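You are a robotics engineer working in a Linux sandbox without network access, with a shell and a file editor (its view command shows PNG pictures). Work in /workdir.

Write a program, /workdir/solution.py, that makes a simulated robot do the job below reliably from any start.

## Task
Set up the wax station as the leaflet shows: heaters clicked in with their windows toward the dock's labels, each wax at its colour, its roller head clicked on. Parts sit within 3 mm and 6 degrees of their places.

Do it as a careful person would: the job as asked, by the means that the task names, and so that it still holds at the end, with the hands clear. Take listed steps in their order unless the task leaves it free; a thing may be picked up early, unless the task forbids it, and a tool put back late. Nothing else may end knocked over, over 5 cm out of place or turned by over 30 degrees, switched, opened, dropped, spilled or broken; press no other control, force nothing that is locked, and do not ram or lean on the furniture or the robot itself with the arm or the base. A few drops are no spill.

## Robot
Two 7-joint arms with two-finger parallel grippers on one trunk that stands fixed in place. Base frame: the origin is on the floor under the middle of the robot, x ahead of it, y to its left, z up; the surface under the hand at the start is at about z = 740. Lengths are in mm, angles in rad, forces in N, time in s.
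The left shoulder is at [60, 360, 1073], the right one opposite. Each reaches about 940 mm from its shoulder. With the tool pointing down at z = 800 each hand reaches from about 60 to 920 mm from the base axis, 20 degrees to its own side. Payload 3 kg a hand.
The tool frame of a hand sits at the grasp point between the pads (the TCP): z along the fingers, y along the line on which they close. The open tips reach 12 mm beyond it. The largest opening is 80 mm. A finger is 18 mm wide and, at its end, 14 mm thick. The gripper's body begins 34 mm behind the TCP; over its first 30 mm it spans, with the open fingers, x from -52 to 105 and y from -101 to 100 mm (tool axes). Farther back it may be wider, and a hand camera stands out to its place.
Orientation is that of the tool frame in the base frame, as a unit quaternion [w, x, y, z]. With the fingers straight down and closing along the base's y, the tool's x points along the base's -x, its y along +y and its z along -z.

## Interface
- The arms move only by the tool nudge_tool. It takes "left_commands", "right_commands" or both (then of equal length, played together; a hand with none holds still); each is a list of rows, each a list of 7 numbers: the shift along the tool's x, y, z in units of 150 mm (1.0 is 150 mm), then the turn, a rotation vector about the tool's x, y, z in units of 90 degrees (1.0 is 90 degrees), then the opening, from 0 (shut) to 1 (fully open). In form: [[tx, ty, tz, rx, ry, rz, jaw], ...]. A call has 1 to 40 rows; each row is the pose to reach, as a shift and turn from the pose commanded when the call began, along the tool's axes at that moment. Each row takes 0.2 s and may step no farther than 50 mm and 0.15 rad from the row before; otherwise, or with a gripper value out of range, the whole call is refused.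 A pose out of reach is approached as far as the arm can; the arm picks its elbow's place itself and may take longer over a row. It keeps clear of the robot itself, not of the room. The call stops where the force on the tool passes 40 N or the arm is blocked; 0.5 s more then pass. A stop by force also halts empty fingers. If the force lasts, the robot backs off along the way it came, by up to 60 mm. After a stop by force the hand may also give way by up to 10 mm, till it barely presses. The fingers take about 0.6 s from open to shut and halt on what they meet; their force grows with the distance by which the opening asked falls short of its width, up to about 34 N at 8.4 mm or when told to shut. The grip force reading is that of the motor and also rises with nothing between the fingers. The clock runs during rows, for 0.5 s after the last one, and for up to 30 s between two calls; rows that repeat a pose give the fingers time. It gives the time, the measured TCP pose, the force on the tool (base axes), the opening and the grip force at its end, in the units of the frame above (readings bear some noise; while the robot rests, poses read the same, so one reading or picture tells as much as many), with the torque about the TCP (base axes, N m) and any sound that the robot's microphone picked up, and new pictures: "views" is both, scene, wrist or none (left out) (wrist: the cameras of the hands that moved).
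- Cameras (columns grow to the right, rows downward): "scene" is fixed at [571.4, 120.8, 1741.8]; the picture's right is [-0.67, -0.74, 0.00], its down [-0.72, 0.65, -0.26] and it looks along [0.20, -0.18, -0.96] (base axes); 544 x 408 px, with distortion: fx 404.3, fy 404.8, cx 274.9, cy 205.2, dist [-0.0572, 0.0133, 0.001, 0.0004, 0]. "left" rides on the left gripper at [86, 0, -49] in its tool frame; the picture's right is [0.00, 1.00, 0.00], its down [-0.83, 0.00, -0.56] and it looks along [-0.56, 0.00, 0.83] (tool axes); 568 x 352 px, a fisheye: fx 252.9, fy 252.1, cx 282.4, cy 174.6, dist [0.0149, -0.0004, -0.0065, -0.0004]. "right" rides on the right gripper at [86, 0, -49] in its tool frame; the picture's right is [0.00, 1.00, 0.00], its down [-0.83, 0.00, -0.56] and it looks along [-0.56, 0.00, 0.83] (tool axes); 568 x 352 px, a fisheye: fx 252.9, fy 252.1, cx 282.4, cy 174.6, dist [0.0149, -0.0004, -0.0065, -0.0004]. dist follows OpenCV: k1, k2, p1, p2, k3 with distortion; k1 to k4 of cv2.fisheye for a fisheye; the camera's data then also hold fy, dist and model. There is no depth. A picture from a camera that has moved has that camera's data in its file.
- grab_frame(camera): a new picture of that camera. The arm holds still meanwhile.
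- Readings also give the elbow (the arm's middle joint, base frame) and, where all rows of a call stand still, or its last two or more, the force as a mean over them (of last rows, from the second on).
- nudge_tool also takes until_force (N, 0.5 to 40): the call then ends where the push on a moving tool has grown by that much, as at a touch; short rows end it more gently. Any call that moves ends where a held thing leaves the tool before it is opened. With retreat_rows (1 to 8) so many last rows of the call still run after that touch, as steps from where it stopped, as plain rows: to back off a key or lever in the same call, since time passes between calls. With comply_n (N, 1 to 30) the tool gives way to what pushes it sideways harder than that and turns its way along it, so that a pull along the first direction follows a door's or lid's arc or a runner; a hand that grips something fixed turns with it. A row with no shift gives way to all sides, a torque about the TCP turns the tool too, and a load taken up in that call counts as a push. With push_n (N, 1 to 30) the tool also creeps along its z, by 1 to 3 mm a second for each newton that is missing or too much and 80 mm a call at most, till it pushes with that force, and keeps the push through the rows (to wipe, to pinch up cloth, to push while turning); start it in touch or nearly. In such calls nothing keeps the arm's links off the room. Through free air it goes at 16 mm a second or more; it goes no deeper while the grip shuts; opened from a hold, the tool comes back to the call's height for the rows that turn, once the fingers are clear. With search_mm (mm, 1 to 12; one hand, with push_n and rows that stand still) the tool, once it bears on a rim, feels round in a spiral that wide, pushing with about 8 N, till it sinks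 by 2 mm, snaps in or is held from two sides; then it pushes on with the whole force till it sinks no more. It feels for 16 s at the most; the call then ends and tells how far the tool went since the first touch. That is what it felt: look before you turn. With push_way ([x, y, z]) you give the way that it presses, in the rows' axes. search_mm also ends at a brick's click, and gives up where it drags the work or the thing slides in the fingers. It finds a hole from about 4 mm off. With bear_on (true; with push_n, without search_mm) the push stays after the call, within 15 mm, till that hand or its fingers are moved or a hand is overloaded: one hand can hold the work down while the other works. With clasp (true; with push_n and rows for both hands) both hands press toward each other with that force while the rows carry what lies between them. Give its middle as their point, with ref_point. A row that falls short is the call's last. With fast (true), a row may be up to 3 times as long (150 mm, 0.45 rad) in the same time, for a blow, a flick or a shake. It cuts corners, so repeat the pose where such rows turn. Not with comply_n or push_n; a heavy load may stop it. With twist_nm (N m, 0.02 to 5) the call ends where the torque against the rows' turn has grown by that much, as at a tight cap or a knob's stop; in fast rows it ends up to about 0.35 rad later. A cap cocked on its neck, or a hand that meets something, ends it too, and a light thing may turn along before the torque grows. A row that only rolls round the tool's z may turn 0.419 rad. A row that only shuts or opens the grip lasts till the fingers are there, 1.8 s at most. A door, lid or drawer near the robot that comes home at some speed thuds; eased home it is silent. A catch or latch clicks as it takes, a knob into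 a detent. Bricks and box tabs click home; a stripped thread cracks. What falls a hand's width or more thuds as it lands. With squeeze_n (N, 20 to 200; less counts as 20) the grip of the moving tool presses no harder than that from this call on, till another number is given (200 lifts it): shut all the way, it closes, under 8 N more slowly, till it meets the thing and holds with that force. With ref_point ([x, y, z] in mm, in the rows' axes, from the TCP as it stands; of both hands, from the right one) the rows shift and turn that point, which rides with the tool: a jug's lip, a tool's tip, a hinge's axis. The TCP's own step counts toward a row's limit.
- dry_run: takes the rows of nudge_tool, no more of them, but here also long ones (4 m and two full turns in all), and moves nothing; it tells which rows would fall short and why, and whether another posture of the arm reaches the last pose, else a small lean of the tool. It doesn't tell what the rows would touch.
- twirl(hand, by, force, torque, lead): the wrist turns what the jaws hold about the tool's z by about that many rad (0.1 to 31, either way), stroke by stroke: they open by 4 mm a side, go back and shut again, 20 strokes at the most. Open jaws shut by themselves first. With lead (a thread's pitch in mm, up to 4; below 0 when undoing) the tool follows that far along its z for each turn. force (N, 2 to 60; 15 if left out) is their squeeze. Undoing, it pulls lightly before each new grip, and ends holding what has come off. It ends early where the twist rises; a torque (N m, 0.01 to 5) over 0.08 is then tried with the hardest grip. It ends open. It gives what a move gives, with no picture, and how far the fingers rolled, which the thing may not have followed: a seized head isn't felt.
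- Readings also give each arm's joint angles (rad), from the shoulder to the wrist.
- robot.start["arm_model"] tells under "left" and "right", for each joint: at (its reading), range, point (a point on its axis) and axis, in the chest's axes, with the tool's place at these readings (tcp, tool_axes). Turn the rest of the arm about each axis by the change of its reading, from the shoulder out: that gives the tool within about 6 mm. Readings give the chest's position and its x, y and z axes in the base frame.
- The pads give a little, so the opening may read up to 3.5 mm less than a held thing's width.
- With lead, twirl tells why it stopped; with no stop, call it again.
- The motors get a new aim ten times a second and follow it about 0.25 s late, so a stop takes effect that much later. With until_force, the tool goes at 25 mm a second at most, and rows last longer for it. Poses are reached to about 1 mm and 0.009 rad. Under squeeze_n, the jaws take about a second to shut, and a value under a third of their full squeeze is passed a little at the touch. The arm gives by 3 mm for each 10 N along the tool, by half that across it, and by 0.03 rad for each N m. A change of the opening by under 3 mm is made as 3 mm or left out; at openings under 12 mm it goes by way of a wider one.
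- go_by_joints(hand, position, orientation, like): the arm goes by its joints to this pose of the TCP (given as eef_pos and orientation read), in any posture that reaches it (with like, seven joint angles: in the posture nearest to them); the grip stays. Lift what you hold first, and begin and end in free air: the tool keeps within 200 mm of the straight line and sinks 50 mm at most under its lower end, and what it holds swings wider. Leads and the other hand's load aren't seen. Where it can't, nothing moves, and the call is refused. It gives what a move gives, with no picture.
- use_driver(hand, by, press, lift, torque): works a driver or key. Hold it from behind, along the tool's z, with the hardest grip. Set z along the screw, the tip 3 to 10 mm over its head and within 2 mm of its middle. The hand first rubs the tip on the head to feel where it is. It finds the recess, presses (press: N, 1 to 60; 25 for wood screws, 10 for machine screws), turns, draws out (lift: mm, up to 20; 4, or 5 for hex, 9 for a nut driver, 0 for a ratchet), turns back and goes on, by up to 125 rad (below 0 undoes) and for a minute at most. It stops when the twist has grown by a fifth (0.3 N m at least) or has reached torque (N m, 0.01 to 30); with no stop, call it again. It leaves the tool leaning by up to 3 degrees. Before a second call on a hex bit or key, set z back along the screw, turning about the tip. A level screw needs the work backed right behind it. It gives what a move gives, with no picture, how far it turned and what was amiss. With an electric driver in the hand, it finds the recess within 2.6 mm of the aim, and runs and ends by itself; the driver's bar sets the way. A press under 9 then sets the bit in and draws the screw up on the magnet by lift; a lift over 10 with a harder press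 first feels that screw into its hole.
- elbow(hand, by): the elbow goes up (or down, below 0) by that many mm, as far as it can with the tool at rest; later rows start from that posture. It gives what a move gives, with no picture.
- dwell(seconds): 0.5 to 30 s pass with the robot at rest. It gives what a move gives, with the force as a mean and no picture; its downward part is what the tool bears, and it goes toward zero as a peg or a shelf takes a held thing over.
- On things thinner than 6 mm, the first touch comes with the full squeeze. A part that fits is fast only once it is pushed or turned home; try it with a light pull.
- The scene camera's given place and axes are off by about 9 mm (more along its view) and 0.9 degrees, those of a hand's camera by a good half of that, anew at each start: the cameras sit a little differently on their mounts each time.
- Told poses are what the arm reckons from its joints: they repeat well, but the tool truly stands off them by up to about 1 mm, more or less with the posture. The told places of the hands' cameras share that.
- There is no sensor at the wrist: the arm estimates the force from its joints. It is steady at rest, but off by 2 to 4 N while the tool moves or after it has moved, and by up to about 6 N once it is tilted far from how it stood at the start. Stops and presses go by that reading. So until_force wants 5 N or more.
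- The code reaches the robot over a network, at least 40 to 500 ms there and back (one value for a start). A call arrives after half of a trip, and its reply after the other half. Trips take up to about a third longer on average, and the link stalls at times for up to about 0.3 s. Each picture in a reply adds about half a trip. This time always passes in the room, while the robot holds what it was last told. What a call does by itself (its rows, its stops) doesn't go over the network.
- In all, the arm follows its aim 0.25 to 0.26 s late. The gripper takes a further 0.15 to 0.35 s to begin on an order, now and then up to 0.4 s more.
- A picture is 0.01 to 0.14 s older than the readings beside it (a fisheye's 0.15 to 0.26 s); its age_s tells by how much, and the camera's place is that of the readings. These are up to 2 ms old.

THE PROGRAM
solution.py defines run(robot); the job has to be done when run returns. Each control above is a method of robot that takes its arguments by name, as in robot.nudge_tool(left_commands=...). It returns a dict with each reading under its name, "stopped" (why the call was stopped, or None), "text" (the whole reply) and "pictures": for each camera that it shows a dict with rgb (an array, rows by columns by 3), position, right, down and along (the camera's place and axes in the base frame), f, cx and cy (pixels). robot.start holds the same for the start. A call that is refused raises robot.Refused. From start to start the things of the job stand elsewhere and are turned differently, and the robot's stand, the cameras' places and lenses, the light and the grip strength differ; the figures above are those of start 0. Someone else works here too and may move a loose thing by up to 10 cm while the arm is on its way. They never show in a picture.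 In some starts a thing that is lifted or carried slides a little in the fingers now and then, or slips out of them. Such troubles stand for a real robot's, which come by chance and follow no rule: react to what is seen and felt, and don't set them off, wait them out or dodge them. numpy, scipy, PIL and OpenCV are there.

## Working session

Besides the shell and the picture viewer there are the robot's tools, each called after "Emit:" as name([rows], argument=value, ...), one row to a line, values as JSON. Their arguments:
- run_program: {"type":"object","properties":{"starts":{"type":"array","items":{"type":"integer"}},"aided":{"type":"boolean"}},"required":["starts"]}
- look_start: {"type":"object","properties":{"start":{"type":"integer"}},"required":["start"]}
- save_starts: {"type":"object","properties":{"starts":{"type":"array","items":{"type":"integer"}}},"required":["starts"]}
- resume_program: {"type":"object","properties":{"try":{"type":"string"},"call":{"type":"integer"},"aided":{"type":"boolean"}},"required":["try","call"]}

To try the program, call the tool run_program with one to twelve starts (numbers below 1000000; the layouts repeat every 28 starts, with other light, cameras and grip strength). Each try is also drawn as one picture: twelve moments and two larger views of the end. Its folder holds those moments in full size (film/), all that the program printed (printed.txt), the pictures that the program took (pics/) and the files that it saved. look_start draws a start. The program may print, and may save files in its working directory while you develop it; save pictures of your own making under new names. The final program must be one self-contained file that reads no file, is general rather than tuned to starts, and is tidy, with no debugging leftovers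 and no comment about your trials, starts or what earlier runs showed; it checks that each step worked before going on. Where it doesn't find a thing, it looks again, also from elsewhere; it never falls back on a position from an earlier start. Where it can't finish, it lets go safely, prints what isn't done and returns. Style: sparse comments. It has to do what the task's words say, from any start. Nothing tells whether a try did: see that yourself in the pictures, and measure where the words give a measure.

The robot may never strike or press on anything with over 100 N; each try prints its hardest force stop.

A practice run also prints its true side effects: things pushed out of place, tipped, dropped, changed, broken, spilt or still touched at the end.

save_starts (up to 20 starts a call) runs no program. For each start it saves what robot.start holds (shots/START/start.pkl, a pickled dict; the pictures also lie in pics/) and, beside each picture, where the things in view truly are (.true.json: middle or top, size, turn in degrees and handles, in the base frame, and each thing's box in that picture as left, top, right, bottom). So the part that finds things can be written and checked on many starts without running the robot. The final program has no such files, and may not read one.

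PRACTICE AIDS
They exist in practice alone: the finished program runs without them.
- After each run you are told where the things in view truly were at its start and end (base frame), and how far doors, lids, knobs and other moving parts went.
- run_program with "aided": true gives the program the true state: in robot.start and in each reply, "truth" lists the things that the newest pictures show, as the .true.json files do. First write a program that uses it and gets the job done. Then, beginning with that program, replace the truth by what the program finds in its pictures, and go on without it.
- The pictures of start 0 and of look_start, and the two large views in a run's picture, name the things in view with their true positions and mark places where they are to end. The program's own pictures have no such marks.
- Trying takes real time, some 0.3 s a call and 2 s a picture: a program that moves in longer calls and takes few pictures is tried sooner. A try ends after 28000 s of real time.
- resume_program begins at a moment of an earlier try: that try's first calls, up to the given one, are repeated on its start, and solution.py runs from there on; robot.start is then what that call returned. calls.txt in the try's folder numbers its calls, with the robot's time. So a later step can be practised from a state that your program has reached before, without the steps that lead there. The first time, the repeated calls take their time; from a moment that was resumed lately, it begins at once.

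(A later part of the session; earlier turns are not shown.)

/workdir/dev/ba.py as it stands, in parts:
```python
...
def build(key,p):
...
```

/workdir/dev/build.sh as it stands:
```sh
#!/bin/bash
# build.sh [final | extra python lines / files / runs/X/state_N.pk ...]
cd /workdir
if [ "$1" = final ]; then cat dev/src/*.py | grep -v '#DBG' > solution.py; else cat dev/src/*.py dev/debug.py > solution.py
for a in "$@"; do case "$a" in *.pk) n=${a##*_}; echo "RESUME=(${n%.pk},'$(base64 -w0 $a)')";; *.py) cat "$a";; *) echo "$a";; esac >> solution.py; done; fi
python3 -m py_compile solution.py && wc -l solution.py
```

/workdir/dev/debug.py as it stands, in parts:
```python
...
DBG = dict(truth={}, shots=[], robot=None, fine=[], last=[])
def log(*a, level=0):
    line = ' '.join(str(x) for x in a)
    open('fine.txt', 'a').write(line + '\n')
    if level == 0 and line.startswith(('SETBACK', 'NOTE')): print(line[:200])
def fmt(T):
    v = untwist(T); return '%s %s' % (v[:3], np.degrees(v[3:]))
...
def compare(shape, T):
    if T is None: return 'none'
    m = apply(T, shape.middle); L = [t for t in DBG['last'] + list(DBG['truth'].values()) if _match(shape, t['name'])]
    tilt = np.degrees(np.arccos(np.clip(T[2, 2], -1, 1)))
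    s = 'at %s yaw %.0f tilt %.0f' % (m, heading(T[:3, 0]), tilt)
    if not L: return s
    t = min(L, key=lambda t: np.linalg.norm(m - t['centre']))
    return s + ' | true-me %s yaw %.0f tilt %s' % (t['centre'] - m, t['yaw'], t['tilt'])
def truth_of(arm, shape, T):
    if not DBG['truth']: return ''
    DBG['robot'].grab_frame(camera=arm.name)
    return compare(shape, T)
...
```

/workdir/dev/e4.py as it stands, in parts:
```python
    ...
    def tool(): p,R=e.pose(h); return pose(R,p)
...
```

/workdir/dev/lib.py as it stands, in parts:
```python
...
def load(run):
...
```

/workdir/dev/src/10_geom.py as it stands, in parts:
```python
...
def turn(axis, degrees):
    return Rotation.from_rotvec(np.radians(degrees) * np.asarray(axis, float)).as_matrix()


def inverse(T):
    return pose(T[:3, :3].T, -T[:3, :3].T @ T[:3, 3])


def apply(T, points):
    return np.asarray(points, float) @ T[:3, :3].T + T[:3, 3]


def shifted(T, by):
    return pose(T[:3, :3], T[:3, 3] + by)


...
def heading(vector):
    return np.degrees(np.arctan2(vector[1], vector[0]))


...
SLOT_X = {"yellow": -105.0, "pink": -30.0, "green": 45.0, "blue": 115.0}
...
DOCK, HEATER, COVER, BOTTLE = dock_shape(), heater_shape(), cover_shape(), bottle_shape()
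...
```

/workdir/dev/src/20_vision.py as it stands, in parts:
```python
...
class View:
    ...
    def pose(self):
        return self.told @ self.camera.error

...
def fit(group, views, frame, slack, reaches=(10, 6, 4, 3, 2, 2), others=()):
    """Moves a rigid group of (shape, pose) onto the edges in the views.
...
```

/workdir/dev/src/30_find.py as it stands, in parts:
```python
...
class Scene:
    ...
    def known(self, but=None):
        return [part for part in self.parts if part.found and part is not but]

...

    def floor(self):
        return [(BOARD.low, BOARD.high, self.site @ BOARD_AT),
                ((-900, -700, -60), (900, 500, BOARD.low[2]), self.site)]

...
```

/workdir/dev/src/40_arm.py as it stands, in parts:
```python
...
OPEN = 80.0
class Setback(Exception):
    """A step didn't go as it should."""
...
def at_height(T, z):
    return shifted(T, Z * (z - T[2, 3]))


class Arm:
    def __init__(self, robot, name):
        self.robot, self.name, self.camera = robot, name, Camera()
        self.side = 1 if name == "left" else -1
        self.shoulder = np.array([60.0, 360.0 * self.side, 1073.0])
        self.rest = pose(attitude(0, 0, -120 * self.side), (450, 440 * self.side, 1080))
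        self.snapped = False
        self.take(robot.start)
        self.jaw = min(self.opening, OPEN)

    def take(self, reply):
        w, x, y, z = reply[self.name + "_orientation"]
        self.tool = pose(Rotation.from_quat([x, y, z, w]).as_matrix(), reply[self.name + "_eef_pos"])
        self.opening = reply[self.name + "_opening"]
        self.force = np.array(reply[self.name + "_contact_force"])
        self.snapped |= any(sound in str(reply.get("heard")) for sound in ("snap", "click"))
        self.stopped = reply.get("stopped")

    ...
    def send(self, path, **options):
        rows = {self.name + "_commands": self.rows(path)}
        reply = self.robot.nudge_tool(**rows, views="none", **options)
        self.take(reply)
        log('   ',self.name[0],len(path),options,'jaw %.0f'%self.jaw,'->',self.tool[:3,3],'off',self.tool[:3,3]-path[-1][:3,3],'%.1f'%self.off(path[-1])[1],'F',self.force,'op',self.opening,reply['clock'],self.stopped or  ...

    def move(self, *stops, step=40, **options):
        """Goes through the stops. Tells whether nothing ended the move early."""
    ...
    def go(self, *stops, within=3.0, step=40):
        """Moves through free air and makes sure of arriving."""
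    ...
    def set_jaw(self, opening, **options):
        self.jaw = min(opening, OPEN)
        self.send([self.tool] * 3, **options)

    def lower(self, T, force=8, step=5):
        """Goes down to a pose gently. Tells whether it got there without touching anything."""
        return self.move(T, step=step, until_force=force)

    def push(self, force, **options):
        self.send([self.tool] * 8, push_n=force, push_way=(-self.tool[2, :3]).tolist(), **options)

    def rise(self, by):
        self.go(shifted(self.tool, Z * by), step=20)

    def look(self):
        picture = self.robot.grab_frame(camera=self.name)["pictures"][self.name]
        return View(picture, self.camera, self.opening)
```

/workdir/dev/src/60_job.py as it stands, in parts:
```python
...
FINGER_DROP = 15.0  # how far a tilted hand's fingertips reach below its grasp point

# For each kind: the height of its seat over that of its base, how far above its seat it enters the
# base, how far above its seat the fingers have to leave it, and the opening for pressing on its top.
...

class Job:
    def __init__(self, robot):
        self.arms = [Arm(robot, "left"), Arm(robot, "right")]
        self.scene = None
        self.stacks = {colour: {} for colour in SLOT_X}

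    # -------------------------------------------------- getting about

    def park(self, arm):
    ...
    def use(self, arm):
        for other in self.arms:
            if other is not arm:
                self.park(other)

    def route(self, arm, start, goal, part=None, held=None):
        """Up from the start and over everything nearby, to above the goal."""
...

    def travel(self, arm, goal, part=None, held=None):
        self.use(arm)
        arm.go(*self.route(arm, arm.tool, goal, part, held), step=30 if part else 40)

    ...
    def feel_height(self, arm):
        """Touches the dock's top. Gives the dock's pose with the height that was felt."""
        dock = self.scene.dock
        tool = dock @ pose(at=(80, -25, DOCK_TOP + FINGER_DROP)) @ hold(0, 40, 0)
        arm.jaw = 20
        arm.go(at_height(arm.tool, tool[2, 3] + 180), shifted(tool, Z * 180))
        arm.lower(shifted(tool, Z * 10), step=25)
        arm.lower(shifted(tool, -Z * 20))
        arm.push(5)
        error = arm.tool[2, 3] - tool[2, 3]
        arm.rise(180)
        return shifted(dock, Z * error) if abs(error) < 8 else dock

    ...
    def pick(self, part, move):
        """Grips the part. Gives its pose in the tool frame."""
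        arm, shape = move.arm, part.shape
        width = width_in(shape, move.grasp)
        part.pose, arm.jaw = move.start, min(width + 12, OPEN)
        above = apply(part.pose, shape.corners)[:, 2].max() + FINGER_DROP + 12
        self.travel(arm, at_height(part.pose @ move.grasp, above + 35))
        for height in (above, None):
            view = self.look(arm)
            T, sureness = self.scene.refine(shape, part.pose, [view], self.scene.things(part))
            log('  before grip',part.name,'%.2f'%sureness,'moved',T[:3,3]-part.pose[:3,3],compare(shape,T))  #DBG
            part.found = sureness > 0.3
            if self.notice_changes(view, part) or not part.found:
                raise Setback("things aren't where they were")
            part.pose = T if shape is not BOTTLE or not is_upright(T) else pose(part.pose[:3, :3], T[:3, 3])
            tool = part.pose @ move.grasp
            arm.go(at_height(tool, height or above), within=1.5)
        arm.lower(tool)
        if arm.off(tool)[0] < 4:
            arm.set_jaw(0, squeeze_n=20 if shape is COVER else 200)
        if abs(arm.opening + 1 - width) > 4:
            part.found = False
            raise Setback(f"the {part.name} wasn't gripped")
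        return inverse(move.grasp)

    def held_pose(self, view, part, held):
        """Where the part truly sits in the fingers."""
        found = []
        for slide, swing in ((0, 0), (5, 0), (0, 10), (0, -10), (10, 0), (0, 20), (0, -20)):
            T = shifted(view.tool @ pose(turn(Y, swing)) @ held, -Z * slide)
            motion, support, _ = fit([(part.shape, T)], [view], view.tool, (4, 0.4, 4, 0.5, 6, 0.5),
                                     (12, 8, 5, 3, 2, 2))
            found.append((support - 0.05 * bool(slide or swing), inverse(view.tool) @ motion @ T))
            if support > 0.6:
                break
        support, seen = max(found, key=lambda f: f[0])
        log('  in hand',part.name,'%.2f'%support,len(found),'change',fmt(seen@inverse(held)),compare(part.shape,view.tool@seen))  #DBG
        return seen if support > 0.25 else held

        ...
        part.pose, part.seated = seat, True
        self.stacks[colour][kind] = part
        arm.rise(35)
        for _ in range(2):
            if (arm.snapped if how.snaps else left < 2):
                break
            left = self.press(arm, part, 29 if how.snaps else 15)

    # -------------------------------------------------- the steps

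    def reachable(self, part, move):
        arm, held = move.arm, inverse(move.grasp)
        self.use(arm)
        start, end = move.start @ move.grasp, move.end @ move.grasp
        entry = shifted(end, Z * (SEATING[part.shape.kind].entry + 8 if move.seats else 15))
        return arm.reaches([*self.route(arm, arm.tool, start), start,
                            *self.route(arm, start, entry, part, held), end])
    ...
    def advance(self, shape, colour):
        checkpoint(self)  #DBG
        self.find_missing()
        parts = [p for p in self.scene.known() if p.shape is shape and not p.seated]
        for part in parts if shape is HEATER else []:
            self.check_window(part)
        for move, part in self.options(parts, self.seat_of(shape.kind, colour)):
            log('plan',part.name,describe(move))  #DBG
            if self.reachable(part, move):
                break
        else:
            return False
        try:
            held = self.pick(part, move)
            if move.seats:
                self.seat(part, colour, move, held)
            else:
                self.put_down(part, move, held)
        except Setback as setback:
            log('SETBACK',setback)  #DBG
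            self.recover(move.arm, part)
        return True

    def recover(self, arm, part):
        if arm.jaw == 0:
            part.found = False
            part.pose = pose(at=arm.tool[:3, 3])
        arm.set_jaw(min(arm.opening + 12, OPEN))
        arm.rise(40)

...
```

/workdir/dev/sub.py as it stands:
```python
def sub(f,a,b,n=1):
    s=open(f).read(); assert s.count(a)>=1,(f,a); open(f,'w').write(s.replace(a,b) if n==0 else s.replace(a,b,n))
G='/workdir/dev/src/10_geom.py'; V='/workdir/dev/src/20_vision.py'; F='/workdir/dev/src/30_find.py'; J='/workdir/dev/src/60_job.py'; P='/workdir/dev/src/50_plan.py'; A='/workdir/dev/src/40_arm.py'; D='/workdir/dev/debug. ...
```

```bash
cd /workdir
python3 - <<'E'
exec(open('dev/sub.py').read())
s=open(J).read()
a=s.index("    def held_pose(self"); b=s.index("    # -------------------------------------------------- the steps")
s=s[:a]+'''    def check_hold(self, view, arm):
        """Finds where the held part truly sits in the fingers."""
        shape, found = arm.load.shape, []
        for slide, swing in ((0, 0), (5, 0), (0, 10), (0, -10), (10, 0), (0, 20), (0, -20)):
            T = shifted(view.tool @ pose(turn(Y, swing)) @ arm.held, -Z * slide)
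            motion, support, _ = fit([(shape, T)], [view], view.tool, (4, 0.4, 4, 0.5, 6, 0.5),
                                     (12, 8, 5, 3, 2, 2))
            found.append((support - 0.05 * bool(slide or swing), inverse(view.tool) @ motion @ T))
            if support > 0.6:
                break
        support, seen = max(found, key=lambda f: f[0])
        log('  in hand',arm.load.name,'%.2f'%support,len(found),'change',fmt(seen@inverse(arm.held)),compare(shape,view.tool@seen))  #DBG
        if support > 0.25:
            arm.held = seen

    def put_down(self, arm, place):
        part, hover = arm.load, shifted(place, Z * 15)
        self.travel(arm, arm.carrying(hover))
        arm.go(arm.carrying(hover))
        self.check_hold(self.look(arm), arm)
        arm.go(arm.carrying(hover), within=1.5)
        arm.lower(arm.carrying(shifted(place, -Z * 8)), 6)
        arm.let_go(12)
        part.pose = place
        arm.rise(30)

    # -------------------------------------------------- seating

    def seat_of(self, kind, colour):
        base = SEATING[kind].base
        under = self.stacks[colour][base].pose if base else self.scene.dock @ pose(at=(SLOT_X[colour], 5, 0))
        return shifted(under, Z * SEATING[kind].height)

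    def check_seat(self, view, arm, colour):
        """Follows the dock, which slides easily, and what stands in it."""
        stack = list(self.stacks[colour].values())
        group = [(p.shape, p.pose) for p in stack] or [(DOCK, self.scene.dock)]
        others = [(p.shape, p.pose) for p in self.scene.known() if p.seated and p not in stack]
        seat = self.seat_of(arm.load.shape.kind, colour)
        motion, support, _ = fit(group, [view], seat, (3, 3, 0.1, 0.02, 0.02, 1), (8, 5, 3, 2, 2),
                                 others + [(arm.load.shape, view.tool @ arm.held)])
        log('  seat seen %.2f'%support,fmt(inverse(seat)@motion@seat))  #DBG
        if support < 0.3:
            raise Setback("the seat isn't where it was")
        self.scene.move_dock(pose(turn(Z, heading(motion[:3, 0]))) if False else motion)

    def enter(self, arm, colour, end):
        """Brings the held part into the mouth of its seat. Gives the pose in which it will be seated."""
        kind = arm.load.shape.kind
        how = SEATING[kind]
        spun = inverse(self.seat_of(kind, colour)) @ end

        def over(height, forward=0.0):
            return arm.carrying(self.seat_of(kind, colour) @ pose(at=(0, forward, height)) @ spun)

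        self.travel(arm, over(how.entry + 25, -how.look_from))
        for nudge in (0, 0, 1.3, -1.3, 2.5, -2.5):
            if nudge == 0:
                arm.go(over(how.entry + 8, -how.look_from), step=20)
                view = self.look(arm)
                self.check_hold(view, arm)
                self.check_seat(view, arm, colour)
                arm.go(over(how.entry + 8), step=20)
            arm.go(over(how.entry + 4, nudge), within=0.8)
            arm.lower(over(how.lowest, nudge))
            left = arm.tool[2, 3] - over(0)[2, 3]
            log('  lowered: left %.1f'%left,truth_of(arm,arm.load.shape,arm.tool@arm.held))  #DBG
            if left < how.entry - 3.2:
                return self.seat_of(kind, colour) @ spun
            arm.go(at_height(arm.tool, over(how.entry + 8)[2, 3]))
        raise Setback(f"the {arm.load.name} didn't go in")

    def press(self, arm, part):
        """Presses on the part's top with the fingertips. Gives how far it stands above its seat."""
        home = pose(arm.tool[:3, :3], apply(part.pose, Z * (part.shape.high[2] + FINGER_DROP)))
        arm.go(at_height(home, max(arm.tool[2, 3], home[2, 3] + 20)))
        arm.set_jaw(SEATING[part.shape.kind].press_opening)
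        arm.lower(shifted(home, -Z * 8))
        arm.push(18, 29, 3)
        left = arm.tool[2, 3] - home[2, 3]
        log('  pressed: left %.1f'%left,arm.sounds,truth_of(arm,part.shape,part.pose))  #DBG
        arm.rise(30)
        return left

    def seat(self, arm, colour, end):
        part, kind = arm.load, arm.load.shape.kind
        how = SEATING[kind]
        arm.sounds.clear()
        seat = self.enter(arm, colour, end)

        def left():
            return (arm.tool @ arm.held)[2, 3] - seat[2, 3]

        if kind == "heater":  # the fingers have no room to open between two heaters
            arm.go(shifted(arm.tool, Z * (13.5 - left())))
        elif kind == "wax":
            arm.move(shifted(arm.tool, Z * (how.lowest - left())), step=6, comply_n=3, until_force=33)
            arm.push(3)
        elif kind == "head" or left() > 2:
            arm.push(29 if how.snaps else 18, 3)
        height = left()
        log('  released: left %.1f'%height,arm.sounds,truth_of(arm,part.shape,arm.tool@arm.held))  #DBG
        arm.let_go(5)
        part.pose, part.seated = seat, True
        self.stacks[colour][kind] = part
        arm.rise(50 if kind == "wax" else 35)
        for _ in range(2):
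            if ("snap" in arm.sounds if how.snaps else height < 2):
                break
            height = self.press(arm, part)

'''+s[b:]
s=s.replace('''            held = self.pick(part, move)
            if move.seats:
                self.seat(part, colour, move, held)
            else:
                self.put_down(part, move, held)
''','''            self.pick(part, move)
            if move.seats:
                self.seat(move.arm, colour, move.end)
            else:
                self.put_down(move.arm, move.end)
''')
s=s.replace('''        return inverse(move.grasp)
''','''        arm.load, arm.held = part, inverse(move.grasp)
        arm.go(shifted(arm.tool, Z * 50), step=8)
''')
s=s.replace('''"""Grips the part. Gives its pose in the tool frame."""''','''"""Grips the part and lifts it gently."""''')
s=s.replace('''    def travel(self, arm, goal, part=None, held=None):
        self.use(arm)
        arm.go(*self.route(arm, arm.tool, goal, part, held), step=30 if part else 40)''','''    def travel(self, arm, goal):
        self.use(arm)
        arm.go(*self.route(arm, arm.tool, goal, arm.load, arm.held), step=25 if arm.load else 40, within=6)''')
a=s.index("# For each kind: the height of its seat"); b=s.index("class Job:")
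s=s[:a]+'''# For each kind: what it sits in and how high; how far above its seat it enters, and how far it is
# lowered in the grip; how far before the seat both show well; the opening for pressing on its top.
Seating = collections.namedtuple("Seating", "base height entry lowest look_from snaps press_opening")
SEATING = {"heater": Seating(None, 18.0, 18.0, 8, 45, True, 42),
           "wax": Seating("heater", 6.0, 94.0, 8, 65, False, 13),
           "head": Seating("wax", 107.6, 8.4, -8, 40, True, 13),
           "cover": Seating("heater", 100.0, 42.0, -8, 45, False, 20),
           "bottle": Seating(None, 18.0, 18.0, -8, 65, False, 0)}


'''+s[b:]
s=s.replace("        arm.push(5)\n","        arm.push(5)\n").replace("pose(turn(Z, heading(motion[:3, 0]))) if False else motion","motion")
open(J,'w').write(s)
sub(F,'''    def floor(self):''','''    def move_dock(self, motion):
        def moved(T):
            return pose(turn(Z, heading(motion[:3, :3] @ T[:3, 0])), (*(motion @ T)[:2, 3], T[2, 3]))

        self.dock = moved(self.dock)
        for part in self.parts:
            if part.seated:
                part.pose = moved(part.pose)

    def floor(self):''')
sub(A,"        self.snapped = False\n","        self.load, self.held = None, None  # the part in the fingers, and its pose in the tool frame\n        self.sounds = set()\n")
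sub(A,'''        self.snapped |= any(sound in str(reply.get("heard")) for sound in ("snap", "click"))
''','''        self.sounds |= {sound for sound in ("snap", "pop") if sound in str(reply.get("heard"))}
''')
sub(A,'''    def push(self, force, **options):
        self.send([self.tool] * 8, push_n=force, push_way=(-self.tool[2, :3]).tolist(), **options)
''','''    def push(self, *forces):
        """Pushes straight down with one force after the other."""
        for force in forces:
            self.send([self.tool] * 8, push_n=force, push_way=(-self.tool[2, :3]).tolist(), comply_n=3)

    def carrying(self, T):
        """The tool pose that puts the held part at a pose."""
        return T @ inverse(self.held)

    def let_go(self, by):
        self.set_jaw(self.opening + by)
        self.load = None
''')
sub(J,"        arm.set_jaw(min(arm.opening + 12, OPEN))\n","        arm.let_go(12)\n")
E
dev/build.sh runs/012_start1/state_172.pk
```

```text
1524 solution.py
```

Emit:
resume_program(try="012_start1", call=172, aided=true)

```text
start 1: the program ran to its end; ended at 1230 s after 579 calls; force stops 0; side effects: wx oil was dropped, not set down; picture: runs/017_start1/film.png
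truly, at the start (base frame, mm): wax heater dock middle [842.0, 72.0, 766.0], turned -90.0 degrees; honey wax cartridge middle [720.0, -224.0, 806.0], turned -120.0 degrees; clear roller cover middle [722.0, 182.0, 772.0], turned -86.0 degrees; rose wax cartridge middle [842.0, -190.0, 806.0], turned -86.0 degrees; clear roller cover middle [706.0, 119.0, 772.0], turned 178.0 degrees; aloe wax cartridge middle [654.0, -246.0, 806.0], turned -26.0 degrees; clear roller cover middle [753.0, -5.0, 772.0], turned -106.0 degrees; after wax oil bottle middle [657.0, -88.0, 804.0], turned -90.0 degrees; roll-on heater middle [662.0, 327.0, 798.0], turned -82.0 degrees; yellow roller head middle [642.0, 112.0, 762.0], turned -85.0 degrees; roll-on heater middle [752.0, 315.0, 798.0], turned -95.0 degrees; pink roller head middle [642.0, 22.0, 762.0], turned -98.0 degrees; roll-on heater middle [842.0, 327.0, 798.0], turned -87.0 degrees; green roller head middle [642.0, 202.0, 762.0], turned -90.0 degrees; wax station board middle [757.0, 72.0, 744.0], turned -90.0 degrees; scrap tray middle [885.0, -325.0, 752.0], turned -90.0 degrees
truly, at the end (base frame, mm): wax heater dock middle [842.0, 72.0, 766.0], turned -90.0 degrees; honey wax cartridge middle [847.0, 177.0, 832.0], turned -90.0 degrees; clear roller cover middle [847.0, 103.0, 890.0], turned -90.0 degrees; rose wax cartridge middle [846.0, 102.0, 832.0], turned -90.0 degrees; clear roller cover middle [847.0, 178.0, 890.0], turned 89.0 degrees; aloe wax cartridge middle [847.0, 27.0, 832.0], turned 90.0 degrees; clear roller cover middle [847.0, 27.0, 890.0], turned -90.0 degrees; after wax oil bottle middle [683.0, -34.0, 765.0], turned -66.0 degrees; roll-on heater middle [847.0, 27.0, 816.0], turned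 -90.0 degrees; yellow roller head middle [982.0, 126.0, 763.0], turned -136.0 degrees; roll-on heater middle [847.0, 177.0, 816.0], turned -90.0 degrees; pink roller head middle [847.0, 103.0, 898.0], turned -89.0 degrees; roll-on heater middle [847.0, 102.0, 816.0], turned -90.0 degrees; green roller head middle [726.0, 67.0, 758.0], turned -71.0 degrees
restored [array([ 0. , -0.2, -0.3]), array([-0.1,  0. ,  0. ])]
SETBACK the yellow roller head didn't go in
SETBACK the pink roller head didn't go in
SETBACK the green roller head didn't go in
SETBACK the right arm fell short by 81 mm
SETBACK the right arm fell short by 81 mm
SETBACK the right arm fell short by 82 mm
```

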